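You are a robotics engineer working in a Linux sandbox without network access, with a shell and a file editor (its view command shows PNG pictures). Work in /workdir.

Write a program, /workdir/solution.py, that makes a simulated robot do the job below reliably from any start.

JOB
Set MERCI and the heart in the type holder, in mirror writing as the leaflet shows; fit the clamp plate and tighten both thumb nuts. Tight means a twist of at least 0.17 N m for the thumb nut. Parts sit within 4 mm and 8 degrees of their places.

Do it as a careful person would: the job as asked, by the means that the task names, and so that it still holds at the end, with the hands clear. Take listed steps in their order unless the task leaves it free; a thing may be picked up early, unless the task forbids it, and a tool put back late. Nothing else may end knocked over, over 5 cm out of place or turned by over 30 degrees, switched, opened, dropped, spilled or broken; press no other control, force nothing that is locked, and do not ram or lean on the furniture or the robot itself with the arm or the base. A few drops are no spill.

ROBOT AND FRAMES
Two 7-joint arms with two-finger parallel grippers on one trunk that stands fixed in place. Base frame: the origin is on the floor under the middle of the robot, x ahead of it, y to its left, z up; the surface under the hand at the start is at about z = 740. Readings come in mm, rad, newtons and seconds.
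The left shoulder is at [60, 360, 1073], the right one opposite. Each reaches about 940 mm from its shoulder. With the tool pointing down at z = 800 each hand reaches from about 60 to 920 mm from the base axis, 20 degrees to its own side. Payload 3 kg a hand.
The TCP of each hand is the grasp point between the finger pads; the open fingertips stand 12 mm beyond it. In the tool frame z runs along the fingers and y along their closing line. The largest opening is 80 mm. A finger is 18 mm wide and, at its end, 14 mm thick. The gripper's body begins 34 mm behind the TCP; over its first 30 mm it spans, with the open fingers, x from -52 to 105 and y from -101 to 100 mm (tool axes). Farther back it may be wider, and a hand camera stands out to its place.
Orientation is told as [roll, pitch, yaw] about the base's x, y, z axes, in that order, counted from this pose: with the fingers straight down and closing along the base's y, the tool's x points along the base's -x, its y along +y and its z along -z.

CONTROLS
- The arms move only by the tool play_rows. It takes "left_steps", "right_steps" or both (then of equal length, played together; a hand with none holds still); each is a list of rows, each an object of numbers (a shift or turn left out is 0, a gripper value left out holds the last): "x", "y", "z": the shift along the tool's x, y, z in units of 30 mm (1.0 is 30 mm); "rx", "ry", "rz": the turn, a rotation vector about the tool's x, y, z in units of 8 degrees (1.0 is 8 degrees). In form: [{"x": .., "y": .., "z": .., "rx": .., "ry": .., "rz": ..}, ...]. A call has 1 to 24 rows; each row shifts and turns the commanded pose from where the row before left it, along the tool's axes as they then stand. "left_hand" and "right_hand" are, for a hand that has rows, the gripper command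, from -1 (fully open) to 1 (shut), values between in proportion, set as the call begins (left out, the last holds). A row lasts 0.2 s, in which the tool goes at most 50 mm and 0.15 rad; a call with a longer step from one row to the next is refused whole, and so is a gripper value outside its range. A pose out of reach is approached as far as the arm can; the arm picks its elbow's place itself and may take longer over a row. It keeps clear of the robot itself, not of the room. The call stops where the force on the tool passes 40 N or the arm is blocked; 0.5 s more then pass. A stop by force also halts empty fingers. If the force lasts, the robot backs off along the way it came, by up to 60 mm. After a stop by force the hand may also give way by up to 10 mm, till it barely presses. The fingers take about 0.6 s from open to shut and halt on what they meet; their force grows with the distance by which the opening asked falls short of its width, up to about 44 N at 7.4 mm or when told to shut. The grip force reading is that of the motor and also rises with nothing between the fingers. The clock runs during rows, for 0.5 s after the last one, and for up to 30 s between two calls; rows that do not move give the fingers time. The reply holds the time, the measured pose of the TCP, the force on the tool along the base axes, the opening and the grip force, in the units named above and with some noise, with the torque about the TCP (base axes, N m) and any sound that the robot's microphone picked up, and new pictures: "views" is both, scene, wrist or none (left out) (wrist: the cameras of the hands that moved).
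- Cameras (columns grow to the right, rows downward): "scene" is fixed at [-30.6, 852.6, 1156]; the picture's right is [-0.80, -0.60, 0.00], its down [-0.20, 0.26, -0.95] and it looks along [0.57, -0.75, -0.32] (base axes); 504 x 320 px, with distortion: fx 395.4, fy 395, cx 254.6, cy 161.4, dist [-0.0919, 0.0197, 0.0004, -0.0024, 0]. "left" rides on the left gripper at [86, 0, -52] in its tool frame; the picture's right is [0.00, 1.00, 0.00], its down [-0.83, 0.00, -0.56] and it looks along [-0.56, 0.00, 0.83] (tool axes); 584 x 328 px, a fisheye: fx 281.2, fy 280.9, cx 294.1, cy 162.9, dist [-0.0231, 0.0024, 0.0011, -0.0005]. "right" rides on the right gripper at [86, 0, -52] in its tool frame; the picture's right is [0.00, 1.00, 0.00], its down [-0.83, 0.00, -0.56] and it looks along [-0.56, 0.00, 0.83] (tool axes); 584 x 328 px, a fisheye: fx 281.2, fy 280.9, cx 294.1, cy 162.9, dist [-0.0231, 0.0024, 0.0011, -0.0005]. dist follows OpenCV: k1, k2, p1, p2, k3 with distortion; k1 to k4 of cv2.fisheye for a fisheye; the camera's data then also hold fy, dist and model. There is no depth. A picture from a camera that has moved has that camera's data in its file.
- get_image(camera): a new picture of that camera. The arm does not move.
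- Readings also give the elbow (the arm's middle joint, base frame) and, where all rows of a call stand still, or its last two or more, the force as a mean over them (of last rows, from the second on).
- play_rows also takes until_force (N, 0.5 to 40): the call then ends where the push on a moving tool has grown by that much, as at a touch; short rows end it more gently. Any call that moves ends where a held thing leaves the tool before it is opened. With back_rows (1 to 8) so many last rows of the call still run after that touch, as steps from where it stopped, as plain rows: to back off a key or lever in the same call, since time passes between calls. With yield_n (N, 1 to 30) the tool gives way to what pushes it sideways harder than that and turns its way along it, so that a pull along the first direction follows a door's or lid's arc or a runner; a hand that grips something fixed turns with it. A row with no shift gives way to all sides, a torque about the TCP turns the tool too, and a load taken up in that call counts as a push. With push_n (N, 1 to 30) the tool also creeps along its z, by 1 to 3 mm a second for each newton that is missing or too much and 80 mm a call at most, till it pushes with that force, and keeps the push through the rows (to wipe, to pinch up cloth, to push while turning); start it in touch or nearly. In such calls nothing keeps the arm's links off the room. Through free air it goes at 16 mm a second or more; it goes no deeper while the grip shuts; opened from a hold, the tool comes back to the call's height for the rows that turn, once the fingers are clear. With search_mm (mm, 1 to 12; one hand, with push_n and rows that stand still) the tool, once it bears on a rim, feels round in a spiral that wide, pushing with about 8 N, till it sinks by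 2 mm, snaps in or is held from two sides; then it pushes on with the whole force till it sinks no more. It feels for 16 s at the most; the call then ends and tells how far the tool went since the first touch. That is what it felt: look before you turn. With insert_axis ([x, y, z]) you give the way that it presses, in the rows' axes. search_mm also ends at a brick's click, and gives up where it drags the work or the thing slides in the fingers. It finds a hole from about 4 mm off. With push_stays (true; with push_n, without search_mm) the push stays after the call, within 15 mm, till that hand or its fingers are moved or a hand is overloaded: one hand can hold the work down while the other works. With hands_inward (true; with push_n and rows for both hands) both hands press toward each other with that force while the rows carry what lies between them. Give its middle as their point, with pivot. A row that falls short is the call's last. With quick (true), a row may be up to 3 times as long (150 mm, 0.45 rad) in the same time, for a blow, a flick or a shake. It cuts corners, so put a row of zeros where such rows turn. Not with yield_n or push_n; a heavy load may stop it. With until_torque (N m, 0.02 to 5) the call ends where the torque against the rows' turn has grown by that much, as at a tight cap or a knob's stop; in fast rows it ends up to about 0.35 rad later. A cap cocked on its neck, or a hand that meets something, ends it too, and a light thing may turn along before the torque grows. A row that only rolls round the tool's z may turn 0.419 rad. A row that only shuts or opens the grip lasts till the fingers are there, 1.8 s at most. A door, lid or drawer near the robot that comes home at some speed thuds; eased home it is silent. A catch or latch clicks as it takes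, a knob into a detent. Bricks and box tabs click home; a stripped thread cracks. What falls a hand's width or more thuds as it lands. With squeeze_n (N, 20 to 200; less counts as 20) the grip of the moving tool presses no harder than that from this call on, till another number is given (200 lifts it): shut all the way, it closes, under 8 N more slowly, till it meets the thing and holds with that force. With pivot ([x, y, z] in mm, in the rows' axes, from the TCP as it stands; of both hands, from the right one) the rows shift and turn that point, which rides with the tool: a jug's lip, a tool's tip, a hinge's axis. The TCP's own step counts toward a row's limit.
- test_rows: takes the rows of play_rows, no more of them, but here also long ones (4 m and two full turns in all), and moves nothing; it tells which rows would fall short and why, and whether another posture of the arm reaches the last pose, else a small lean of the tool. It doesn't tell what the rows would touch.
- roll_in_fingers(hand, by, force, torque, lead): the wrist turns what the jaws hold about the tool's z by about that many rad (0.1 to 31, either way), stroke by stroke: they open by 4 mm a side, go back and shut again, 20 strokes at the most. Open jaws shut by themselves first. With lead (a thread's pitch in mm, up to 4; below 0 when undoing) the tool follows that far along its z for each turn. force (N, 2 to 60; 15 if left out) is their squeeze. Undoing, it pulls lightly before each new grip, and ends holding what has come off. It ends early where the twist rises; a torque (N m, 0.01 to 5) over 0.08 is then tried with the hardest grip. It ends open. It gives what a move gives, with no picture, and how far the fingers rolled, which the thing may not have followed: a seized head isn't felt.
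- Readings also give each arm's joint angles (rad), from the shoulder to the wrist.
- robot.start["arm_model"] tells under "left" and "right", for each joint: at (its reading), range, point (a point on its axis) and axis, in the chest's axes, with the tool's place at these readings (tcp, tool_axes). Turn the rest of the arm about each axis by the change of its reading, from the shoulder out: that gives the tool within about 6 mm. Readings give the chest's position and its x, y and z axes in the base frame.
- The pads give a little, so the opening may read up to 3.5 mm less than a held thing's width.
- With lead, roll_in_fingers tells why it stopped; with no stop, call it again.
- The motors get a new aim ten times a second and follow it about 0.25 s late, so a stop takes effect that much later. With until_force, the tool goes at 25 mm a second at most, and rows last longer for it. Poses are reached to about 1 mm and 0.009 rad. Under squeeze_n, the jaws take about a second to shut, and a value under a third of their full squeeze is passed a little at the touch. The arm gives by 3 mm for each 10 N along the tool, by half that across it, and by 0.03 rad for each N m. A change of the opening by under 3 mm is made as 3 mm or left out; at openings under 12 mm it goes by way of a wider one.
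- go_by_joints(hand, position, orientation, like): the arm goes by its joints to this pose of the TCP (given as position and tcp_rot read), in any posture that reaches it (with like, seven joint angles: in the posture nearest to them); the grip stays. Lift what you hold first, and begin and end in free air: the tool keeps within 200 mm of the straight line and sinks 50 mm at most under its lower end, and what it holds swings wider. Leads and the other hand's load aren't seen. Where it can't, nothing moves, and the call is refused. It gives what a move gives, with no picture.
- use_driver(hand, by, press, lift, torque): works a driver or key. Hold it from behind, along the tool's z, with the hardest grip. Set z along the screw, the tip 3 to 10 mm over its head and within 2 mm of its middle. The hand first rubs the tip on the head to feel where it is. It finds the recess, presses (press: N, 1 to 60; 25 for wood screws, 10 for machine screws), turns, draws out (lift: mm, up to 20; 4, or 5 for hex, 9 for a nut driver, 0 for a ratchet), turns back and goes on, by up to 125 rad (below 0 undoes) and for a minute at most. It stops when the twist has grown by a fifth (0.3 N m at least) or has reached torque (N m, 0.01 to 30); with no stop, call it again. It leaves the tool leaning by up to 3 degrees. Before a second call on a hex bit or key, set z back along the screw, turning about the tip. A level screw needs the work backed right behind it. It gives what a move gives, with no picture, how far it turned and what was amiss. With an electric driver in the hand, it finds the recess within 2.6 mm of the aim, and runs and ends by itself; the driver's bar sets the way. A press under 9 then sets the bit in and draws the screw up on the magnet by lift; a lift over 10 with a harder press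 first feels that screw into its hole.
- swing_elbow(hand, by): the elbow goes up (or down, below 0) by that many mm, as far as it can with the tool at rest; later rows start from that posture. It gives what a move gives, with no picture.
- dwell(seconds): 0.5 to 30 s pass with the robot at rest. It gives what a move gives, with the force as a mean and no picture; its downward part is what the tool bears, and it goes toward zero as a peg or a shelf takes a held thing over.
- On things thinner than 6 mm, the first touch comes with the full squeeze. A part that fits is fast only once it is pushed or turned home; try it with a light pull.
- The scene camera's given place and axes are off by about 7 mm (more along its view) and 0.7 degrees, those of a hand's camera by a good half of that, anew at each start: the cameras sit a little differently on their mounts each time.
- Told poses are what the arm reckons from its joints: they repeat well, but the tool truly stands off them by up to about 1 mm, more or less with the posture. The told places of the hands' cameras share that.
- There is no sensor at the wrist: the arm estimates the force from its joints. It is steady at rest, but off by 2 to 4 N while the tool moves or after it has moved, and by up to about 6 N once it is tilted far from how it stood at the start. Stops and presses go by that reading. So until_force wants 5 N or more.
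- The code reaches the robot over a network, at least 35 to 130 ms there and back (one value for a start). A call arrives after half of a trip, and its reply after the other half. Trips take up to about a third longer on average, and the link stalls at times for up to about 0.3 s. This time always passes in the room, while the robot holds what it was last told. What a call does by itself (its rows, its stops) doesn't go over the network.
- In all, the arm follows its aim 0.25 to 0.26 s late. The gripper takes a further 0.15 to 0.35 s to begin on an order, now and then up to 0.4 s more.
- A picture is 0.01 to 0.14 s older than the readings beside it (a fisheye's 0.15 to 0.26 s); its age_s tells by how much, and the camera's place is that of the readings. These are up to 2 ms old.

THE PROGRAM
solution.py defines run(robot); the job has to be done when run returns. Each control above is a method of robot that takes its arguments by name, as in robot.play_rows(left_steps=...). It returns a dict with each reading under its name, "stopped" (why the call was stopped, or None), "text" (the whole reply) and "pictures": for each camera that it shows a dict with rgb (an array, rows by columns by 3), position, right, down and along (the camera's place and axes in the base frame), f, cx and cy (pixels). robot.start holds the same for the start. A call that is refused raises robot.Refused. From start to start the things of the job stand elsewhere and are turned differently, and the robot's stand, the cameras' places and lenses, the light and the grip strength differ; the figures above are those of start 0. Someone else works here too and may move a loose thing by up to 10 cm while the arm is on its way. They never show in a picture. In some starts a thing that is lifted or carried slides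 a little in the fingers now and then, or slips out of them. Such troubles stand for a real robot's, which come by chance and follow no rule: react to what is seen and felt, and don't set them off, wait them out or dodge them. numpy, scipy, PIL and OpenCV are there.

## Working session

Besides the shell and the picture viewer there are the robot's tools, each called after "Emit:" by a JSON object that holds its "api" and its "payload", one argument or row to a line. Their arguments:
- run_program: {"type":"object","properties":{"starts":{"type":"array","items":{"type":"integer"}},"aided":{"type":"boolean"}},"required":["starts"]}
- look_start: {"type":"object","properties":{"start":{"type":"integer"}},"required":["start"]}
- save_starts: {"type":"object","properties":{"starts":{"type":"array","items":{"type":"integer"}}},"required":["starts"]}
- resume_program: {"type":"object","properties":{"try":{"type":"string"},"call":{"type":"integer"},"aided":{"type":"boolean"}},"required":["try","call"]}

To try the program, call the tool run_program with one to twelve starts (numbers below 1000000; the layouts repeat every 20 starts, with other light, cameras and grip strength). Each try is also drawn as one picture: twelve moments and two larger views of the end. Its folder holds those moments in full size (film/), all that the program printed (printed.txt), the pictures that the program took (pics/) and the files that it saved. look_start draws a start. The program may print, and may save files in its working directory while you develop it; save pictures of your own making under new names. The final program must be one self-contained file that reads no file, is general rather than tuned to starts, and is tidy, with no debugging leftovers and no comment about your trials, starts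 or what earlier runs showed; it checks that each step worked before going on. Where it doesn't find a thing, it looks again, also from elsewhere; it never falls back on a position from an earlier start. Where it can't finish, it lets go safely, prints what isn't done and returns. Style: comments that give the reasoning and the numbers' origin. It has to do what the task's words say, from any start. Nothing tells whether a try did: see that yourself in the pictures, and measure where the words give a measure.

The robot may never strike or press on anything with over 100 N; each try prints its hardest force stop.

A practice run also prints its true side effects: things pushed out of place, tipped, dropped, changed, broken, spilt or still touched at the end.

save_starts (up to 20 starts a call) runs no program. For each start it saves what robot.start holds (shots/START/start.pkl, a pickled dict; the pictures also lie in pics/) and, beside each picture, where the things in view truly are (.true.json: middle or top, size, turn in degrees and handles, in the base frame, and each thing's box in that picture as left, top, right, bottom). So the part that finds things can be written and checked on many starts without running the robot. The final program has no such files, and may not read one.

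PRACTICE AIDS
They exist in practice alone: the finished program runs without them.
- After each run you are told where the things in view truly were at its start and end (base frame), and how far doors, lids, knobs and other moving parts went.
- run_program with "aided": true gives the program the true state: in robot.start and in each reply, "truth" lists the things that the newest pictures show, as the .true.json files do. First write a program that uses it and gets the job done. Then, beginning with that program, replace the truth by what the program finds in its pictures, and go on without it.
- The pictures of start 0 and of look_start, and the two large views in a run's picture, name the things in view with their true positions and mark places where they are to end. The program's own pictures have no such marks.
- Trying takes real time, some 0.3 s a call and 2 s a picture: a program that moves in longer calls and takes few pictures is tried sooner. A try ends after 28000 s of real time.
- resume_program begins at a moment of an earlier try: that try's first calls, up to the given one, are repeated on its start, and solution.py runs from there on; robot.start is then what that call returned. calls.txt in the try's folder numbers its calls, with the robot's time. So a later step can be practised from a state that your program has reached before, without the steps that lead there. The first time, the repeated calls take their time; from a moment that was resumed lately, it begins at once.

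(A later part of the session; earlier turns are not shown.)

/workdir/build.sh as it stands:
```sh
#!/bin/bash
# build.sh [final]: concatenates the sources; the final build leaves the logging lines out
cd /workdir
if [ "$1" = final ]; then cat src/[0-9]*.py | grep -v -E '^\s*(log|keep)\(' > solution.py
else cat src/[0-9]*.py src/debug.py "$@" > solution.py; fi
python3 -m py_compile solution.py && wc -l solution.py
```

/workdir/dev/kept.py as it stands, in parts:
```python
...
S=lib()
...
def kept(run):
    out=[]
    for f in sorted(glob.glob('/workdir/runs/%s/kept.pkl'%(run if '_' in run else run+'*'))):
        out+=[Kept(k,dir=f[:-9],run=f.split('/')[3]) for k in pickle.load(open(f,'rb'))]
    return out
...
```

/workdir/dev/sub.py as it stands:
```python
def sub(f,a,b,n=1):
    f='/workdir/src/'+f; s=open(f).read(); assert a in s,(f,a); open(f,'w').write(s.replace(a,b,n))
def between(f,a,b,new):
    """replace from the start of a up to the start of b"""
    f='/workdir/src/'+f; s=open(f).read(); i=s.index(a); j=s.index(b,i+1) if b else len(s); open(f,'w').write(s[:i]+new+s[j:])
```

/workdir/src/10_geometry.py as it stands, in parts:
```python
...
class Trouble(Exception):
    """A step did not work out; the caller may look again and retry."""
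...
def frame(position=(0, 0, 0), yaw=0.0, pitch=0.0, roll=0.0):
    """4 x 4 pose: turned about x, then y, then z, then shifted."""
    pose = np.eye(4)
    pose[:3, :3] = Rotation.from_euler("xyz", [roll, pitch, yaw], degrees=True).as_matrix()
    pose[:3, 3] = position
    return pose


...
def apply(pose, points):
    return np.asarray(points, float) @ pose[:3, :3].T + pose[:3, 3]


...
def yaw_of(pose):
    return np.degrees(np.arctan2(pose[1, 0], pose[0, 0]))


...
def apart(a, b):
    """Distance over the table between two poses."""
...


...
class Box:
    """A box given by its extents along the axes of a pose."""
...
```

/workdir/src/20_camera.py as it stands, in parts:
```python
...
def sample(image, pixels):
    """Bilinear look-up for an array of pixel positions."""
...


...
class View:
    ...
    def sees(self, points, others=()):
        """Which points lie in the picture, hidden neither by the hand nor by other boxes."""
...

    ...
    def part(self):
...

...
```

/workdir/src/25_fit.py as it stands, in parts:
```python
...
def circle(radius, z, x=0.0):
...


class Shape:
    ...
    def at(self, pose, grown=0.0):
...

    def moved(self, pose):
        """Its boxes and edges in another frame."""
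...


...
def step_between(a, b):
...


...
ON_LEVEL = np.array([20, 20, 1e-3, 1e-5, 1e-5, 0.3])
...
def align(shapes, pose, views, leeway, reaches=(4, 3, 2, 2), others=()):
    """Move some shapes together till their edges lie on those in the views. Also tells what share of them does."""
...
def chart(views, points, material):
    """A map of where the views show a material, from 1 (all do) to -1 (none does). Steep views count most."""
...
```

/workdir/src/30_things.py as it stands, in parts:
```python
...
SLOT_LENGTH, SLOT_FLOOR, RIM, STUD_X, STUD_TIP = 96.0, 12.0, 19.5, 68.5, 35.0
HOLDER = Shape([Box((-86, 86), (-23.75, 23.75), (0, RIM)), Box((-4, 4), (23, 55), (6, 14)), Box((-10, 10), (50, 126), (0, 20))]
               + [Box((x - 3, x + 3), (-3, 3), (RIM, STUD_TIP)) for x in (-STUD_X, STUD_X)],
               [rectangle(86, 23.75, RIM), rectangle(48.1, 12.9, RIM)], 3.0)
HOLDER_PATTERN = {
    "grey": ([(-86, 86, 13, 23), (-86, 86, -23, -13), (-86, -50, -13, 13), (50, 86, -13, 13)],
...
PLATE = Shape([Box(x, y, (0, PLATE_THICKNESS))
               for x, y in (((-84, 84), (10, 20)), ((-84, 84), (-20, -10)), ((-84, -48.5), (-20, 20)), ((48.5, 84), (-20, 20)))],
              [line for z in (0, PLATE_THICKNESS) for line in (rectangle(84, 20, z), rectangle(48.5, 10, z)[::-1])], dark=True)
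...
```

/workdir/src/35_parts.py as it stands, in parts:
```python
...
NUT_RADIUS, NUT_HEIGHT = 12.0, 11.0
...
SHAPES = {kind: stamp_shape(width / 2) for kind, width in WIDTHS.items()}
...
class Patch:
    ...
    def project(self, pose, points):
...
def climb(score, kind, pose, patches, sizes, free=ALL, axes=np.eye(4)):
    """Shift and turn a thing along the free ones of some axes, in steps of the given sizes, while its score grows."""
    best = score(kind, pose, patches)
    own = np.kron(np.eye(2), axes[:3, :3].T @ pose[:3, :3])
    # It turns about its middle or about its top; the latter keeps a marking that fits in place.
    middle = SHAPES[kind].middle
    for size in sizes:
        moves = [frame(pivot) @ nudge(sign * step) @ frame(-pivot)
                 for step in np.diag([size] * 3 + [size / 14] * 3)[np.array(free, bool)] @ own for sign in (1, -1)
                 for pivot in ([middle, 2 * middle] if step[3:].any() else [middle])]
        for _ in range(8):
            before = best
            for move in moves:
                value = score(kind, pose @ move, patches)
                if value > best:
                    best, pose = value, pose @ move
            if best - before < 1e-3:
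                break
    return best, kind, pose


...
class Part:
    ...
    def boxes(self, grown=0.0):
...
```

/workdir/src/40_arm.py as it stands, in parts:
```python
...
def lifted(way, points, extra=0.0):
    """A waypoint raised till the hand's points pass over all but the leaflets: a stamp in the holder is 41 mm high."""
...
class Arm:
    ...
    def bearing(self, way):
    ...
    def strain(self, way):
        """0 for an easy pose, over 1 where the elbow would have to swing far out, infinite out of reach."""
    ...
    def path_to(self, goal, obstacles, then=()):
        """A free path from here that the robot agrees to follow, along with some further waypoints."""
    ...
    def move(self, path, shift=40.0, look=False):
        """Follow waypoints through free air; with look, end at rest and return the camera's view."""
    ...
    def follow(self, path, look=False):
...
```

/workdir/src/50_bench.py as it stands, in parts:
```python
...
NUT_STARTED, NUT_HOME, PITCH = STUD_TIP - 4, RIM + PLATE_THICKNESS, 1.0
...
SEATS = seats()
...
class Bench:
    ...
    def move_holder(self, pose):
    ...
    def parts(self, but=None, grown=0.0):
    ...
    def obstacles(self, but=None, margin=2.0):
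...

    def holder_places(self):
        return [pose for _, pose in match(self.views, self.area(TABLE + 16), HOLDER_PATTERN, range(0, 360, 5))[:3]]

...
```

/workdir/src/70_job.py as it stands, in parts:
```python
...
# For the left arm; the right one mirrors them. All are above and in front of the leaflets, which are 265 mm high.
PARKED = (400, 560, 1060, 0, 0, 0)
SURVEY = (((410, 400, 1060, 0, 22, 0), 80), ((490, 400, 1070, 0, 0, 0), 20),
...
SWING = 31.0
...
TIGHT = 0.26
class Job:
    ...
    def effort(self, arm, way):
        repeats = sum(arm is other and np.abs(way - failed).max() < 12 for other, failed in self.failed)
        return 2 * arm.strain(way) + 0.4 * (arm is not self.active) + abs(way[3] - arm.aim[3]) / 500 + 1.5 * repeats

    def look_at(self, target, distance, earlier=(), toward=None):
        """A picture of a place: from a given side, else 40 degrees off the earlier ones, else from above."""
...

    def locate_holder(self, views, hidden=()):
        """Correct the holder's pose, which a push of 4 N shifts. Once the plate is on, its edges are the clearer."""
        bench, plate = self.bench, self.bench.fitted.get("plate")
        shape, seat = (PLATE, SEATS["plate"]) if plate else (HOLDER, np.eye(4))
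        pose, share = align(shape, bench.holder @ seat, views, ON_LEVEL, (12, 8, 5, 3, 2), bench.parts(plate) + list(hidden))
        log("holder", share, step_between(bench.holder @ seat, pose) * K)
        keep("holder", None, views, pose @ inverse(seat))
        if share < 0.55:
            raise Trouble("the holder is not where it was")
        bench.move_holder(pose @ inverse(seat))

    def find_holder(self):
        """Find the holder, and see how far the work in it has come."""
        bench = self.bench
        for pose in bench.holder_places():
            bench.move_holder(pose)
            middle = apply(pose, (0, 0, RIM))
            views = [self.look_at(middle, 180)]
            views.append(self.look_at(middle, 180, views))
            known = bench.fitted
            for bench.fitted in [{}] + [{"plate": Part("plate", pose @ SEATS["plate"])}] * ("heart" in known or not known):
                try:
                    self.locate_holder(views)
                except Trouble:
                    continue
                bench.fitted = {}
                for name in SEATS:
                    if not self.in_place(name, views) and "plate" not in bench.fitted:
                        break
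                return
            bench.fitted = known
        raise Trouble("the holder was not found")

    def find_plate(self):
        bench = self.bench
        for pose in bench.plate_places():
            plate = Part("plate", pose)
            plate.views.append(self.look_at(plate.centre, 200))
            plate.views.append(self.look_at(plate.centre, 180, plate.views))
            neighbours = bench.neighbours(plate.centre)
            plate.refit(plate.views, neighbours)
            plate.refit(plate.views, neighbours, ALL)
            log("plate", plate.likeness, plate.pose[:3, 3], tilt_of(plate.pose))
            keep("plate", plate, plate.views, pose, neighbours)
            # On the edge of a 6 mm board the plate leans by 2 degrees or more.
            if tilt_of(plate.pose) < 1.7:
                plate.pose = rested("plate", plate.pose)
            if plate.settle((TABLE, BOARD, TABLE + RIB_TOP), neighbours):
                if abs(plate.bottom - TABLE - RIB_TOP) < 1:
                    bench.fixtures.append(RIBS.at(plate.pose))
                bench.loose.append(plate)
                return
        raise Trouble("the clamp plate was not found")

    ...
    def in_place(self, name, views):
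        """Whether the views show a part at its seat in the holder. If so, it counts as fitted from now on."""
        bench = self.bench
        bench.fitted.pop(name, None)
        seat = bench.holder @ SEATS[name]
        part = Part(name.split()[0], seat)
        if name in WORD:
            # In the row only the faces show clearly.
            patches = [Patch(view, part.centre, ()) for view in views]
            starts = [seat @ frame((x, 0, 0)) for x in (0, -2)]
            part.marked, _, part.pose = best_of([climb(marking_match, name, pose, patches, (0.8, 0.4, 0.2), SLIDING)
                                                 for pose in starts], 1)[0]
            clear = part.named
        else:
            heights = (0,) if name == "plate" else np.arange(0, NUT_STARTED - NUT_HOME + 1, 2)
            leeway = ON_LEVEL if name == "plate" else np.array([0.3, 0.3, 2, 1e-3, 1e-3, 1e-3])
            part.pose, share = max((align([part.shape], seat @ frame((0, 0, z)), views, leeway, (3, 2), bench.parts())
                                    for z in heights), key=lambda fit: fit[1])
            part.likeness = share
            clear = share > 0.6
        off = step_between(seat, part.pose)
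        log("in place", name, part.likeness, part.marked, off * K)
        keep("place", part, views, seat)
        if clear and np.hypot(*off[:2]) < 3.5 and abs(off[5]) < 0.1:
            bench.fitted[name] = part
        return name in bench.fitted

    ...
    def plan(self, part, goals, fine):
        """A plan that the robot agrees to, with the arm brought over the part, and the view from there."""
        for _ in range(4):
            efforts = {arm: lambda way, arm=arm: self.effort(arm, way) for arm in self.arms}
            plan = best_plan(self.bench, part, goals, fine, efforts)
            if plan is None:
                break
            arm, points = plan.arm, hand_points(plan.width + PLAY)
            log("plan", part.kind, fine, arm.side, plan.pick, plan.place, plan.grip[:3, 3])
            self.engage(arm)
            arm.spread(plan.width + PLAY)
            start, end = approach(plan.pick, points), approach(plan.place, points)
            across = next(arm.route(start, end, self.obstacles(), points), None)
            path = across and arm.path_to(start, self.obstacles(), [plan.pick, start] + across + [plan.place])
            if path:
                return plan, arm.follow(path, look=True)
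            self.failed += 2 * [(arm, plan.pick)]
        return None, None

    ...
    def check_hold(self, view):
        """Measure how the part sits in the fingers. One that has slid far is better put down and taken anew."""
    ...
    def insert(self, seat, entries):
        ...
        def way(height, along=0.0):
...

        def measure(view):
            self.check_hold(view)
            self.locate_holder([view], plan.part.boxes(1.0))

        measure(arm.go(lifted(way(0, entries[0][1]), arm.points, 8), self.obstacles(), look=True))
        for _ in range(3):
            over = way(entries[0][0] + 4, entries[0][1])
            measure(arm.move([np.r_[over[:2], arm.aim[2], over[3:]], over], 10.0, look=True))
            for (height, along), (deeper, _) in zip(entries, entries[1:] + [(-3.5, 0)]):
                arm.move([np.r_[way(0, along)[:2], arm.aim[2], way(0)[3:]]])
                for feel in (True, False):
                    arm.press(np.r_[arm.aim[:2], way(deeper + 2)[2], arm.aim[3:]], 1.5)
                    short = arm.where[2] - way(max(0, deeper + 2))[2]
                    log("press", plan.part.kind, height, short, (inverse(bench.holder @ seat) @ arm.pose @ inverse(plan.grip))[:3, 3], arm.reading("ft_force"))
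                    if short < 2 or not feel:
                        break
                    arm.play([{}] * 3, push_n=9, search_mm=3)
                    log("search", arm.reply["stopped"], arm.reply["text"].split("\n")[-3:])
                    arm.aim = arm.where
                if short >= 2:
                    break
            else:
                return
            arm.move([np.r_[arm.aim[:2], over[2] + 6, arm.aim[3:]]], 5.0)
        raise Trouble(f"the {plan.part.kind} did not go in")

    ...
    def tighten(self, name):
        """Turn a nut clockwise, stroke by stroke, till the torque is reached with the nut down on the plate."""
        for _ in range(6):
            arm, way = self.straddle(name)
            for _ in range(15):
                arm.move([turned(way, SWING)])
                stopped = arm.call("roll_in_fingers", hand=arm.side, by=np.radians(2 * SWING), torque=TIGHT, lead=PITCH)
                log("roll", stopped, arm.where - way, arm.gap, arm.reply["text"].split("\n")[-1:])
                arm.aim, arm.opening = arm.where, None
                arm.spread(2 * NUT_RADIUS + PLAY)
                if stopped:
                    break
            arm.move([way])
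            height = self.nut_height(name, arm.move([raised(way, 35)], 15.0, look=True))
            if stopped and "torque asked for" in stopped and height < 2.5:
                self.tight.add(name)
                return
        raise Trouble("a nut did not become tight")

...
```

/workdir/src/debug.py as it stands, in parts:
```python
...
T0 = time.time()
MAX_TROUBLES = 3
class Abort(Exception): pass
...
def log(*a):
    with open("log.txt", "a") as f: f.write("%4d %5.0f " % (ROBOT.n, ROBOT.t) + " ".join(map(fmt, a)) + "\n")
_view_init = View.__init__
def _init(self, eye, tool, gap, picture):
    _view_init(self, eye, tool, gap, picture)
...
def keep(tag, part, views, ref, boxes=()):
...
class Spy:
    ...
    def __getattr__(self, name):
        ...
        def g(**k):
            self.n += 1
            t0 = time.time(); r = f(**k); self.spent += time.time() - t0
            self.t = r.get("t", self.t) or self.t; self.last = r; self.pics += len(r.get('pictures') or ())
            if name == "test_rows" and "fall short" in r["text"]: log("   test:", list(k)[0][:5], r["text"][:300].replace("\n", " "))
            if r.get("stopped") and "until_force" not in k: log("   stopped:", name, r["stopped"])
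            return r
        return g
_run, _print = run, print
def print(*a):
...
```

View /workdir/pics/m1.png

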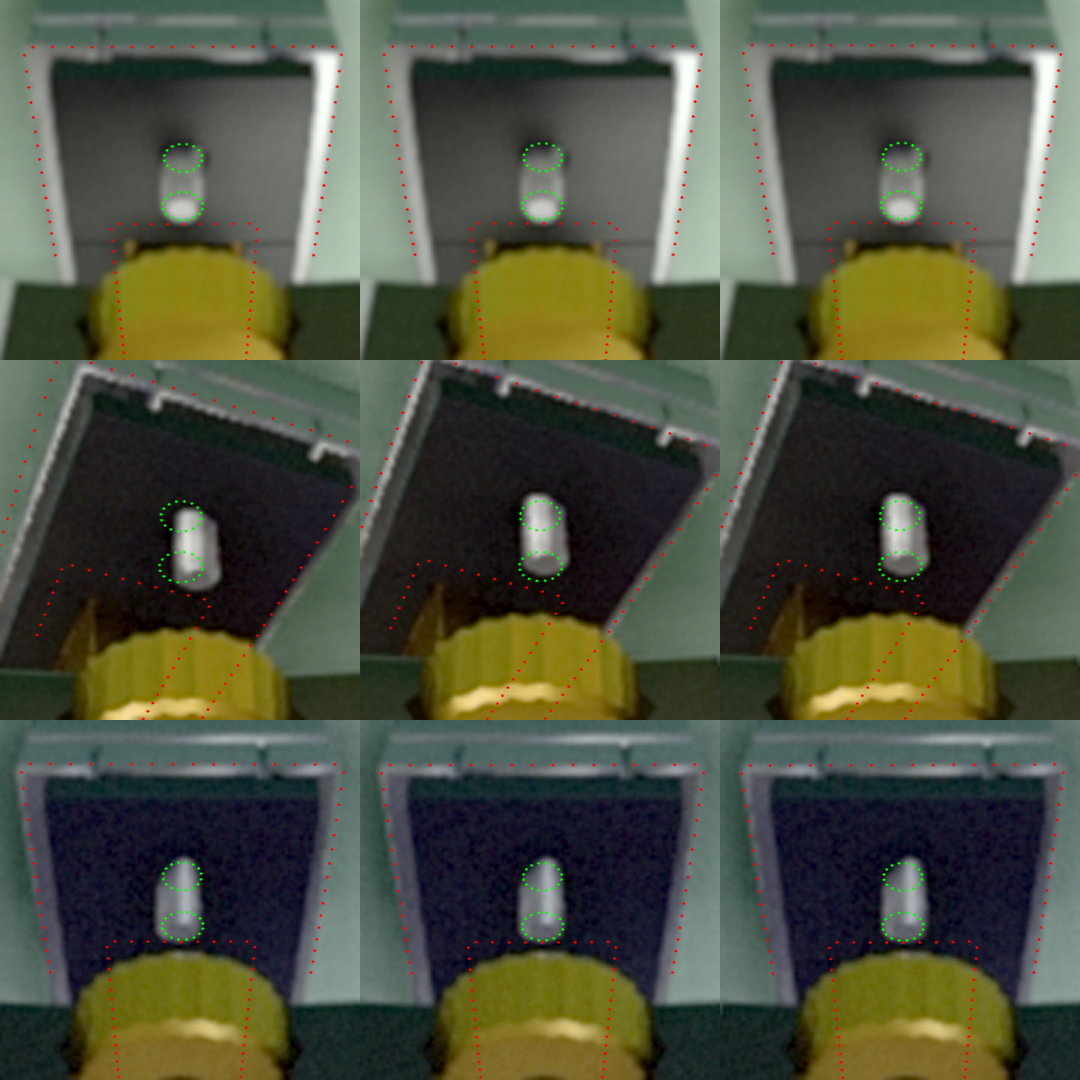

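```bash
cd /workdir/dev && python3 - <<'E'
from sub import *
J='70_job.py'
between(J,'    def locate_holder(','    def find_plate(','''    def locate_holder(self, views, hidden=()):
        """Correct the holder's pose, which a push of 4 N shifts."""
        bench = self.bench
        pose, share = bench.fit_holder(views, "plate" in bench.fitted, hidden)
        log("holder", share, step_between(bench.holder, pose) * K)
        keep("holder", None, views, pose)
        if share < 0.5:
            raise Trouble("the holder is not where it was")
        bench.move_holder(pose)

    def find_holder(self):
        """Find the holder, and see how far the work in it has come."""
        bench = self.bench
        for pose in bench.holder_places():
            bench.move_holder(pose)
            middle = apply(pose, (0, 0, RIM))
            views = [self.look_at(middle, 180)]
            views.append(self.look_at(middle, 180, views))
            # Whatever is in it, the outer edges are there.
            row = [ROW.at(pose)]
            pose, share = max((bench.fit_holder(views, plated, row) for plated in (False, True)), key=lambda fit: fit[1])
            log("find holder", share, pose[:3, 3], yaw_of(pose))
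            keep("holder", None, views, pose)
            if share > 0.5:
                bench.move_holder(pose)
                bench.fitted = {}
                for name in SEATS:
                    if not self.in_place(name, views) and "plate" not in bench.fitted:
                        break
                return
        raise Trouble("the holder was not found")

''')
sub('50_bench.py','''    def holder_places(self):''','''    def fit_holder(self, views, plated, hidden):
        """The holder's pose in close views, and the share of its edges that show there."""
        hidden = self.parts(self.fitted.get("plate")) + list(hidden)
        if not plated:
            return align([HOLDER], self.holder, views, ON_LEVEL, (12, 8, 5, 3, 2), hidden)
        # The plate's edges run right beside the holder's, so both are fitted; then its play across the row is taken out.
        plate = PLATE.moved(SEATS["plate"])
        pose, share = align([HOLDER, plate], self.holder, views, ON_LEVEL, (12, 8, 5, 3, 2), hidden)
        return align([HOLDER], pose, views, ON_LEVEL * (0.003, 1, 1, 1, 1, 1), (3, 2), hidden + plate.at(pose, 0.8))[0], share

    def holder_places(self):''')
sub('30_things.py','HOLDER_PATTERN = {','''ROW = Box((-50, 50), (-14, 14), (SLOT_FLOOR, 41))       # round the slot and the stamps in it
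HOLDER_PATTERN = {''')
between(J,'        def measure(view):','            for (height, along), (deeper','''        # The plate would hide the holder, so with it the camera looks from beside the row.
        above = lifted(way(0, entries[0][1]), arm.points, 8)
        asides = [np.r_[bench.holder[:3, 1] * by, 0, 0, 0] for by in ((-50, 50, 0) if plan.part.kind == "plate" else (0,))]
        for _ in range(3):
            path = next(filter(None, (arm.path_to(above + aside, self.obstacles(), [above]) for aside in asides)), None)
            if path is None:
                raise Trouble(f"the {arm.side} arm has no free way")
            view = arm.follow(path, look=True)
            self.check_hold(view)
            self.locate_holder([view], plan.part.boxes(1.0))
            over = way(entries[0][0] + 4, entries[0][1])
            arm.move([np.r_[over[:2], arm.aim[2], over[3:]], over], 10.0)
''')
sub(J,'''            arm.move([np.r_[arm.aim[:2], over[2] + 6, arm.aim[3:]]], 5.0)
''','''            arm.move([np.r_[arm.aim[:2], above[2], arm.aim[3:]]], 5.0)
''')
sub(J,"by=np.radians(2 * SWING), torque=TIGHT, lead=PITCH)","by=np.radians(2 * SWING), force=30, torque=TIGHT, lead=PITCH)")
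sub(J,'''        repeats = sum(arm is other and np.abs(way - failed).max() < 12 for other, failed in self.failed)
        return 2 * arm.strain(way) + 0.4 * (arm is not self.active) + abs(way[3] - arm.aim[3]) / 500 + 1.5 * repeats''',
'''        """What speaks against an arm's going to a waypoint; a failure there counts against all like it, too."""
        failures = [np.abs(way - failed) for other, failed in self.failed if other is arm]
        repeats = sum((off[:3].max() < 60) + (off.max() < 20) for off in map(np.array, failures))
        return 2 * arm.strain(way) + 0.4 * (arm is not self.active) + abs(way[3] - arm.aim[3]) / 500 + 0.7 * repeats''')
sub(J,'''        repeats = sum((off[:3].max() < 60) + (off.max() < 20) for off in map(np.array, failures))''','''        repeats = sum(int(off[:3].max() < 60) + int(off.max() < 20) for off in failures)''')
sub(J,"        for _ in range(4):\n            efforts","        for _ in range(8):\n            efforts")
sub('40_arm.py','''        return max(0, (span - 660) / 60) + max(0, (290 - span) / 70) + max(0, (20 - spare) / 20) \\
            + max(0, (15 - bend) / 20)''','''        # Far across the body the shoulder joints come to their stops.
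        return max(0, (span - 660) / 60) + max(0, (290 - span) / 70) + max(0, (20 - spare) / 20) \\
            + max(0, (15 - bend) / 20) + max(0, (-55 - self.sign * self.bearing(way)) / 12)''')
s=open('/workdir/src/debug.py').read()
s=s.replace("MAX_TROUBLES = 3","MAX_TROUBLES = 5\nMAX_REAL = 2400\nSTOP_AT = None")
s=s.replace("            self.n += 1\n","            self.n += 1\n            if time.time() - T0 > MAX_REAL: raise Abort\n")
s=s.replace("            return r\n","            for l in r['text'].split('\\n'):\n                if 'sound' in l or 'heard' in l: log('   SOUND', l)\n            return r\n")
s=s.replace("""+ " ".join(map(fmt, a)) + "\\n")""","""+ " ".join(map(fmt, a)) + "\\n")\n    if a[0] == "STEP" and STOP_AT and a[1].startswith(STOP_AT): raise Abort""")
open('/workdir/src/debug.py','w').write(s)
E
grep -ho "joint [0-9, ]* at its end\|would meet[a-z ]*" ../runs/01[78]*/log.txt | sort | uniq -c; grep -h -B1 "would meet" ../runs/018*/log.txt | cut -c1-200 | head -12; grep -rhi "thud\|click\|sound" ../runs/01[2-9]*/calls.txt ../runs/0*/printed.txt | cut -c1-200 | head -5
cat > t28.py <<'E'
from kept import *
np.set_printoptions(suppress=True,precision=1,linewidth=200)
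for run in ('018_start4','018_start10'):
    K=kept(run); on=False
    for i,k in enumerate(K):
        on|=k['tag']=='place' and k['kind']=='plate' and k['n']>255
        if k['tag']!='holder' or not on or k['n']>460 or K[i-1]['tag']=='hold': continue
        V=k['V']; H=k['ref']; hid=[S.ROW.at(H)]
        t=[t for t in V[0].truth if t['name']=='type holder']
        if not t or S.apart(S.frame(t[0]['centre']),H)>60: continue
        H,_=S.align([S.PLATE.moved(S.SEATS['plate']),S.HOLDER],H,V,S.ON_LEVEL,(12,8,5,3,2),hid)
        for name in S.NUTS:
            seat=H@S.SEATS[name]
            if not V[0].sees(seat[None,:3,3]+(0,0,11))[0]: continue
            f=[S.align([S.SHAPES['nut']],seat@S.frame((0,0,z)),V,np.array([.3,.3,2,1e-3,1e-3,1e-3]),(3,2),[S.Box((-48,48),(-9,9),(12,41),H)]) for z in (0,2,4,6)]
            p,s=max(f,key=lambda f:f[1]); tz=[n['centre'][2]-770 for n in V[0].truth if 'thumb nut' in n['name'] and S.apart(S.frame(n['centre']),seat)<8]
            y=np.mean([S.sample(v.yellow,v.project(S.apply(p,S.circle(7.5,11)))).mean() for v in V])
            print(run[4:],k['n'],name,'%.2f'%s,S.step_between(seat,p)[:3],tz,'yellow %.2f'%y)
E
python3 t28.py
```

```text
     24 joint 1, 2 at its end
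      6 joint 1, 7 at its end
     30 would meet the other arm
  46    73 examine [517.0 217.0 750.0] C True 0.83 0.74 [516.8 221.0 753.8] -32.65 0.00
  47    73    test: right right hand would fall short: row 1, 2 (row 1: the arm would meet the other arm; short by 26.0 mm and 0.087 rad; no clear posture reaches the last pose from here; it does with
  48    73    test: right right hand would fall short: row 2, 3 (row 2: the arm would meet the other arm; short by 24.0 mm and 0.087 rad; no clear posture reaches the last pose from here; it does with
  49    73    test: right right hand would fall short: row 2, 3 (row 2: the arm would meet the other arm; short by 20.0 mm and 0.14 rad; no clear posture reaches the last pose from here; it does with 
  50    73    test: right right hand would fall short: row 2, 3 (row 2: the arm would meet the other arm; short by 26.0 mm and 0.052 rad; no clear posture reaches the last pose from here; it does with
  51    73    test: right right hand would fall short: row 3, 4 (row 3: the arm would meet the other arm; short by 34.0 mm and 0.0 rad; no clear posture reaches the last pose from here; it does with t
  52    73    test: right right hand would fall short: row 3, 4 (row 3: the arm would meet the other arm; short by 39.0 mm and 0.0 rad; no clear posture reaches the last pose from here; it does with t
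  53    73    test: right right hand would fall short: row 2, 3 (row 2: the arm would meet the other arm; short by 36.0 mm and 0.157 rad; no clear posture reaches the last pose from here; it does with
  54    73    test: right right hand would fall short: row 2, 3 (row 2: the arm would meet the other arm; short by 36.0 mm and 0.157 rad; no clear posture reaches the last pose from here; it does with
  55    73    test: right right hand would fall short: row 2, 3 (row 2: the arm would meet the other arm; short by 28.0 mm and 0.244 rad; no clear posture reaches the last pose from here; it does with
  56    73    test: right right hand would fall short: row 2, 3 (row 2: the arm would meet the other arm; short by 40.0 mm and 0.122 rad; no clear posture reaches the last pose from here; it does with
  57    73    test: right right hand would fall short: row 4, 5 (row 4: the arm would meet the other arm; short by 44.0 mm and 0.0 rad; no clear posture reaches the last pose from here; it does with t
start4 284 nut 1 0.80 [-0.2  0.2  6.9] [6.0] yellow 1.00
start4 284 nut 2 0.54 [-0.   0.   3.9] [] yellow 0.01
start4 303 nut 2 0.71 [-0.3  0.   5.5] [6.0] yellow 1.00
start4 305 nut 1 0.67 [ 0.1 -0.1  5. ] [6.0] yellow 1.00
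start4 354 nut 1 0.70 [ 0.  -0.2  2.4] [4.0] yellow 1.00
start4 356 nut 1 0.69 [-0.3 -0.3  2.2] [4.0] yellow 1.00
start4 405 nut 1 0.74 [ 0.  -0.1 -0. ] [1.0] yellow 1.00
start4 407 nut 1 0.72 [-0.   0.   0.1] [1.0] yellow 1.00
start4 456 nut 1 0.64 [-0.2 -0.2 -1.1] [0.0] yellow 1.00
start4 458 nut 1 0.67 [-0.2 -0.2 -1.1] [0.0] yellow 1.00
start10 303 nut 1 0.75 [0.  0.2 5.8] [6.0] yellow 1.00
start10 334 nut 1 0.78 [-1.3  0.2  5.5] [6.0] yellow 1.00
start10 334 nut 2 0.18 [-0.   0.  -0.6] [] yellow 0.00
start10 334 nut 1 0.78 [-1.3  0.2  5.5] [6.0] yellow 1.00
start10 334 nut 2 0.17 [-0.   0.  -0.6] [] yellow 0.00
start10 375 nut 1 0.78 [-1.3  0.2  5.6] [6.0] yellow 1.00
start10 375 nut 2 0.16 [-0.1 -0.1 -0.8] [] yellow 0.00
start10 375 nut 1 0.78 [-1.3  0.2  5.6] [6.0] yellow 1.00
start10 375 nut 2 0.17 [-0.1 -0.1 -0.7] [] yellow 0.00
```

```bash
cd /workdir/dev && python3 - <<'E'
from sub import *
J='70_job.py'
sub(J,"PARKED = (400, 560, 1060, 0, 0, 0)","PARKED = (340, 670, 1060, 20, 0, 0)")
sub(J,"""            part.likeness = share
            clear = share > 0.6
""","""            part.likeness = share
            top = apply(part.pose, circle(7.5, NUT_HEIGHT))
            clear = share > 0.6 if name == "plate" else share > 0.4 and chart(views, top[None], "yellow").mean() > 0.4
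""")
E
cd .. && ./build.sh
```

```text
1889 solution.py
```

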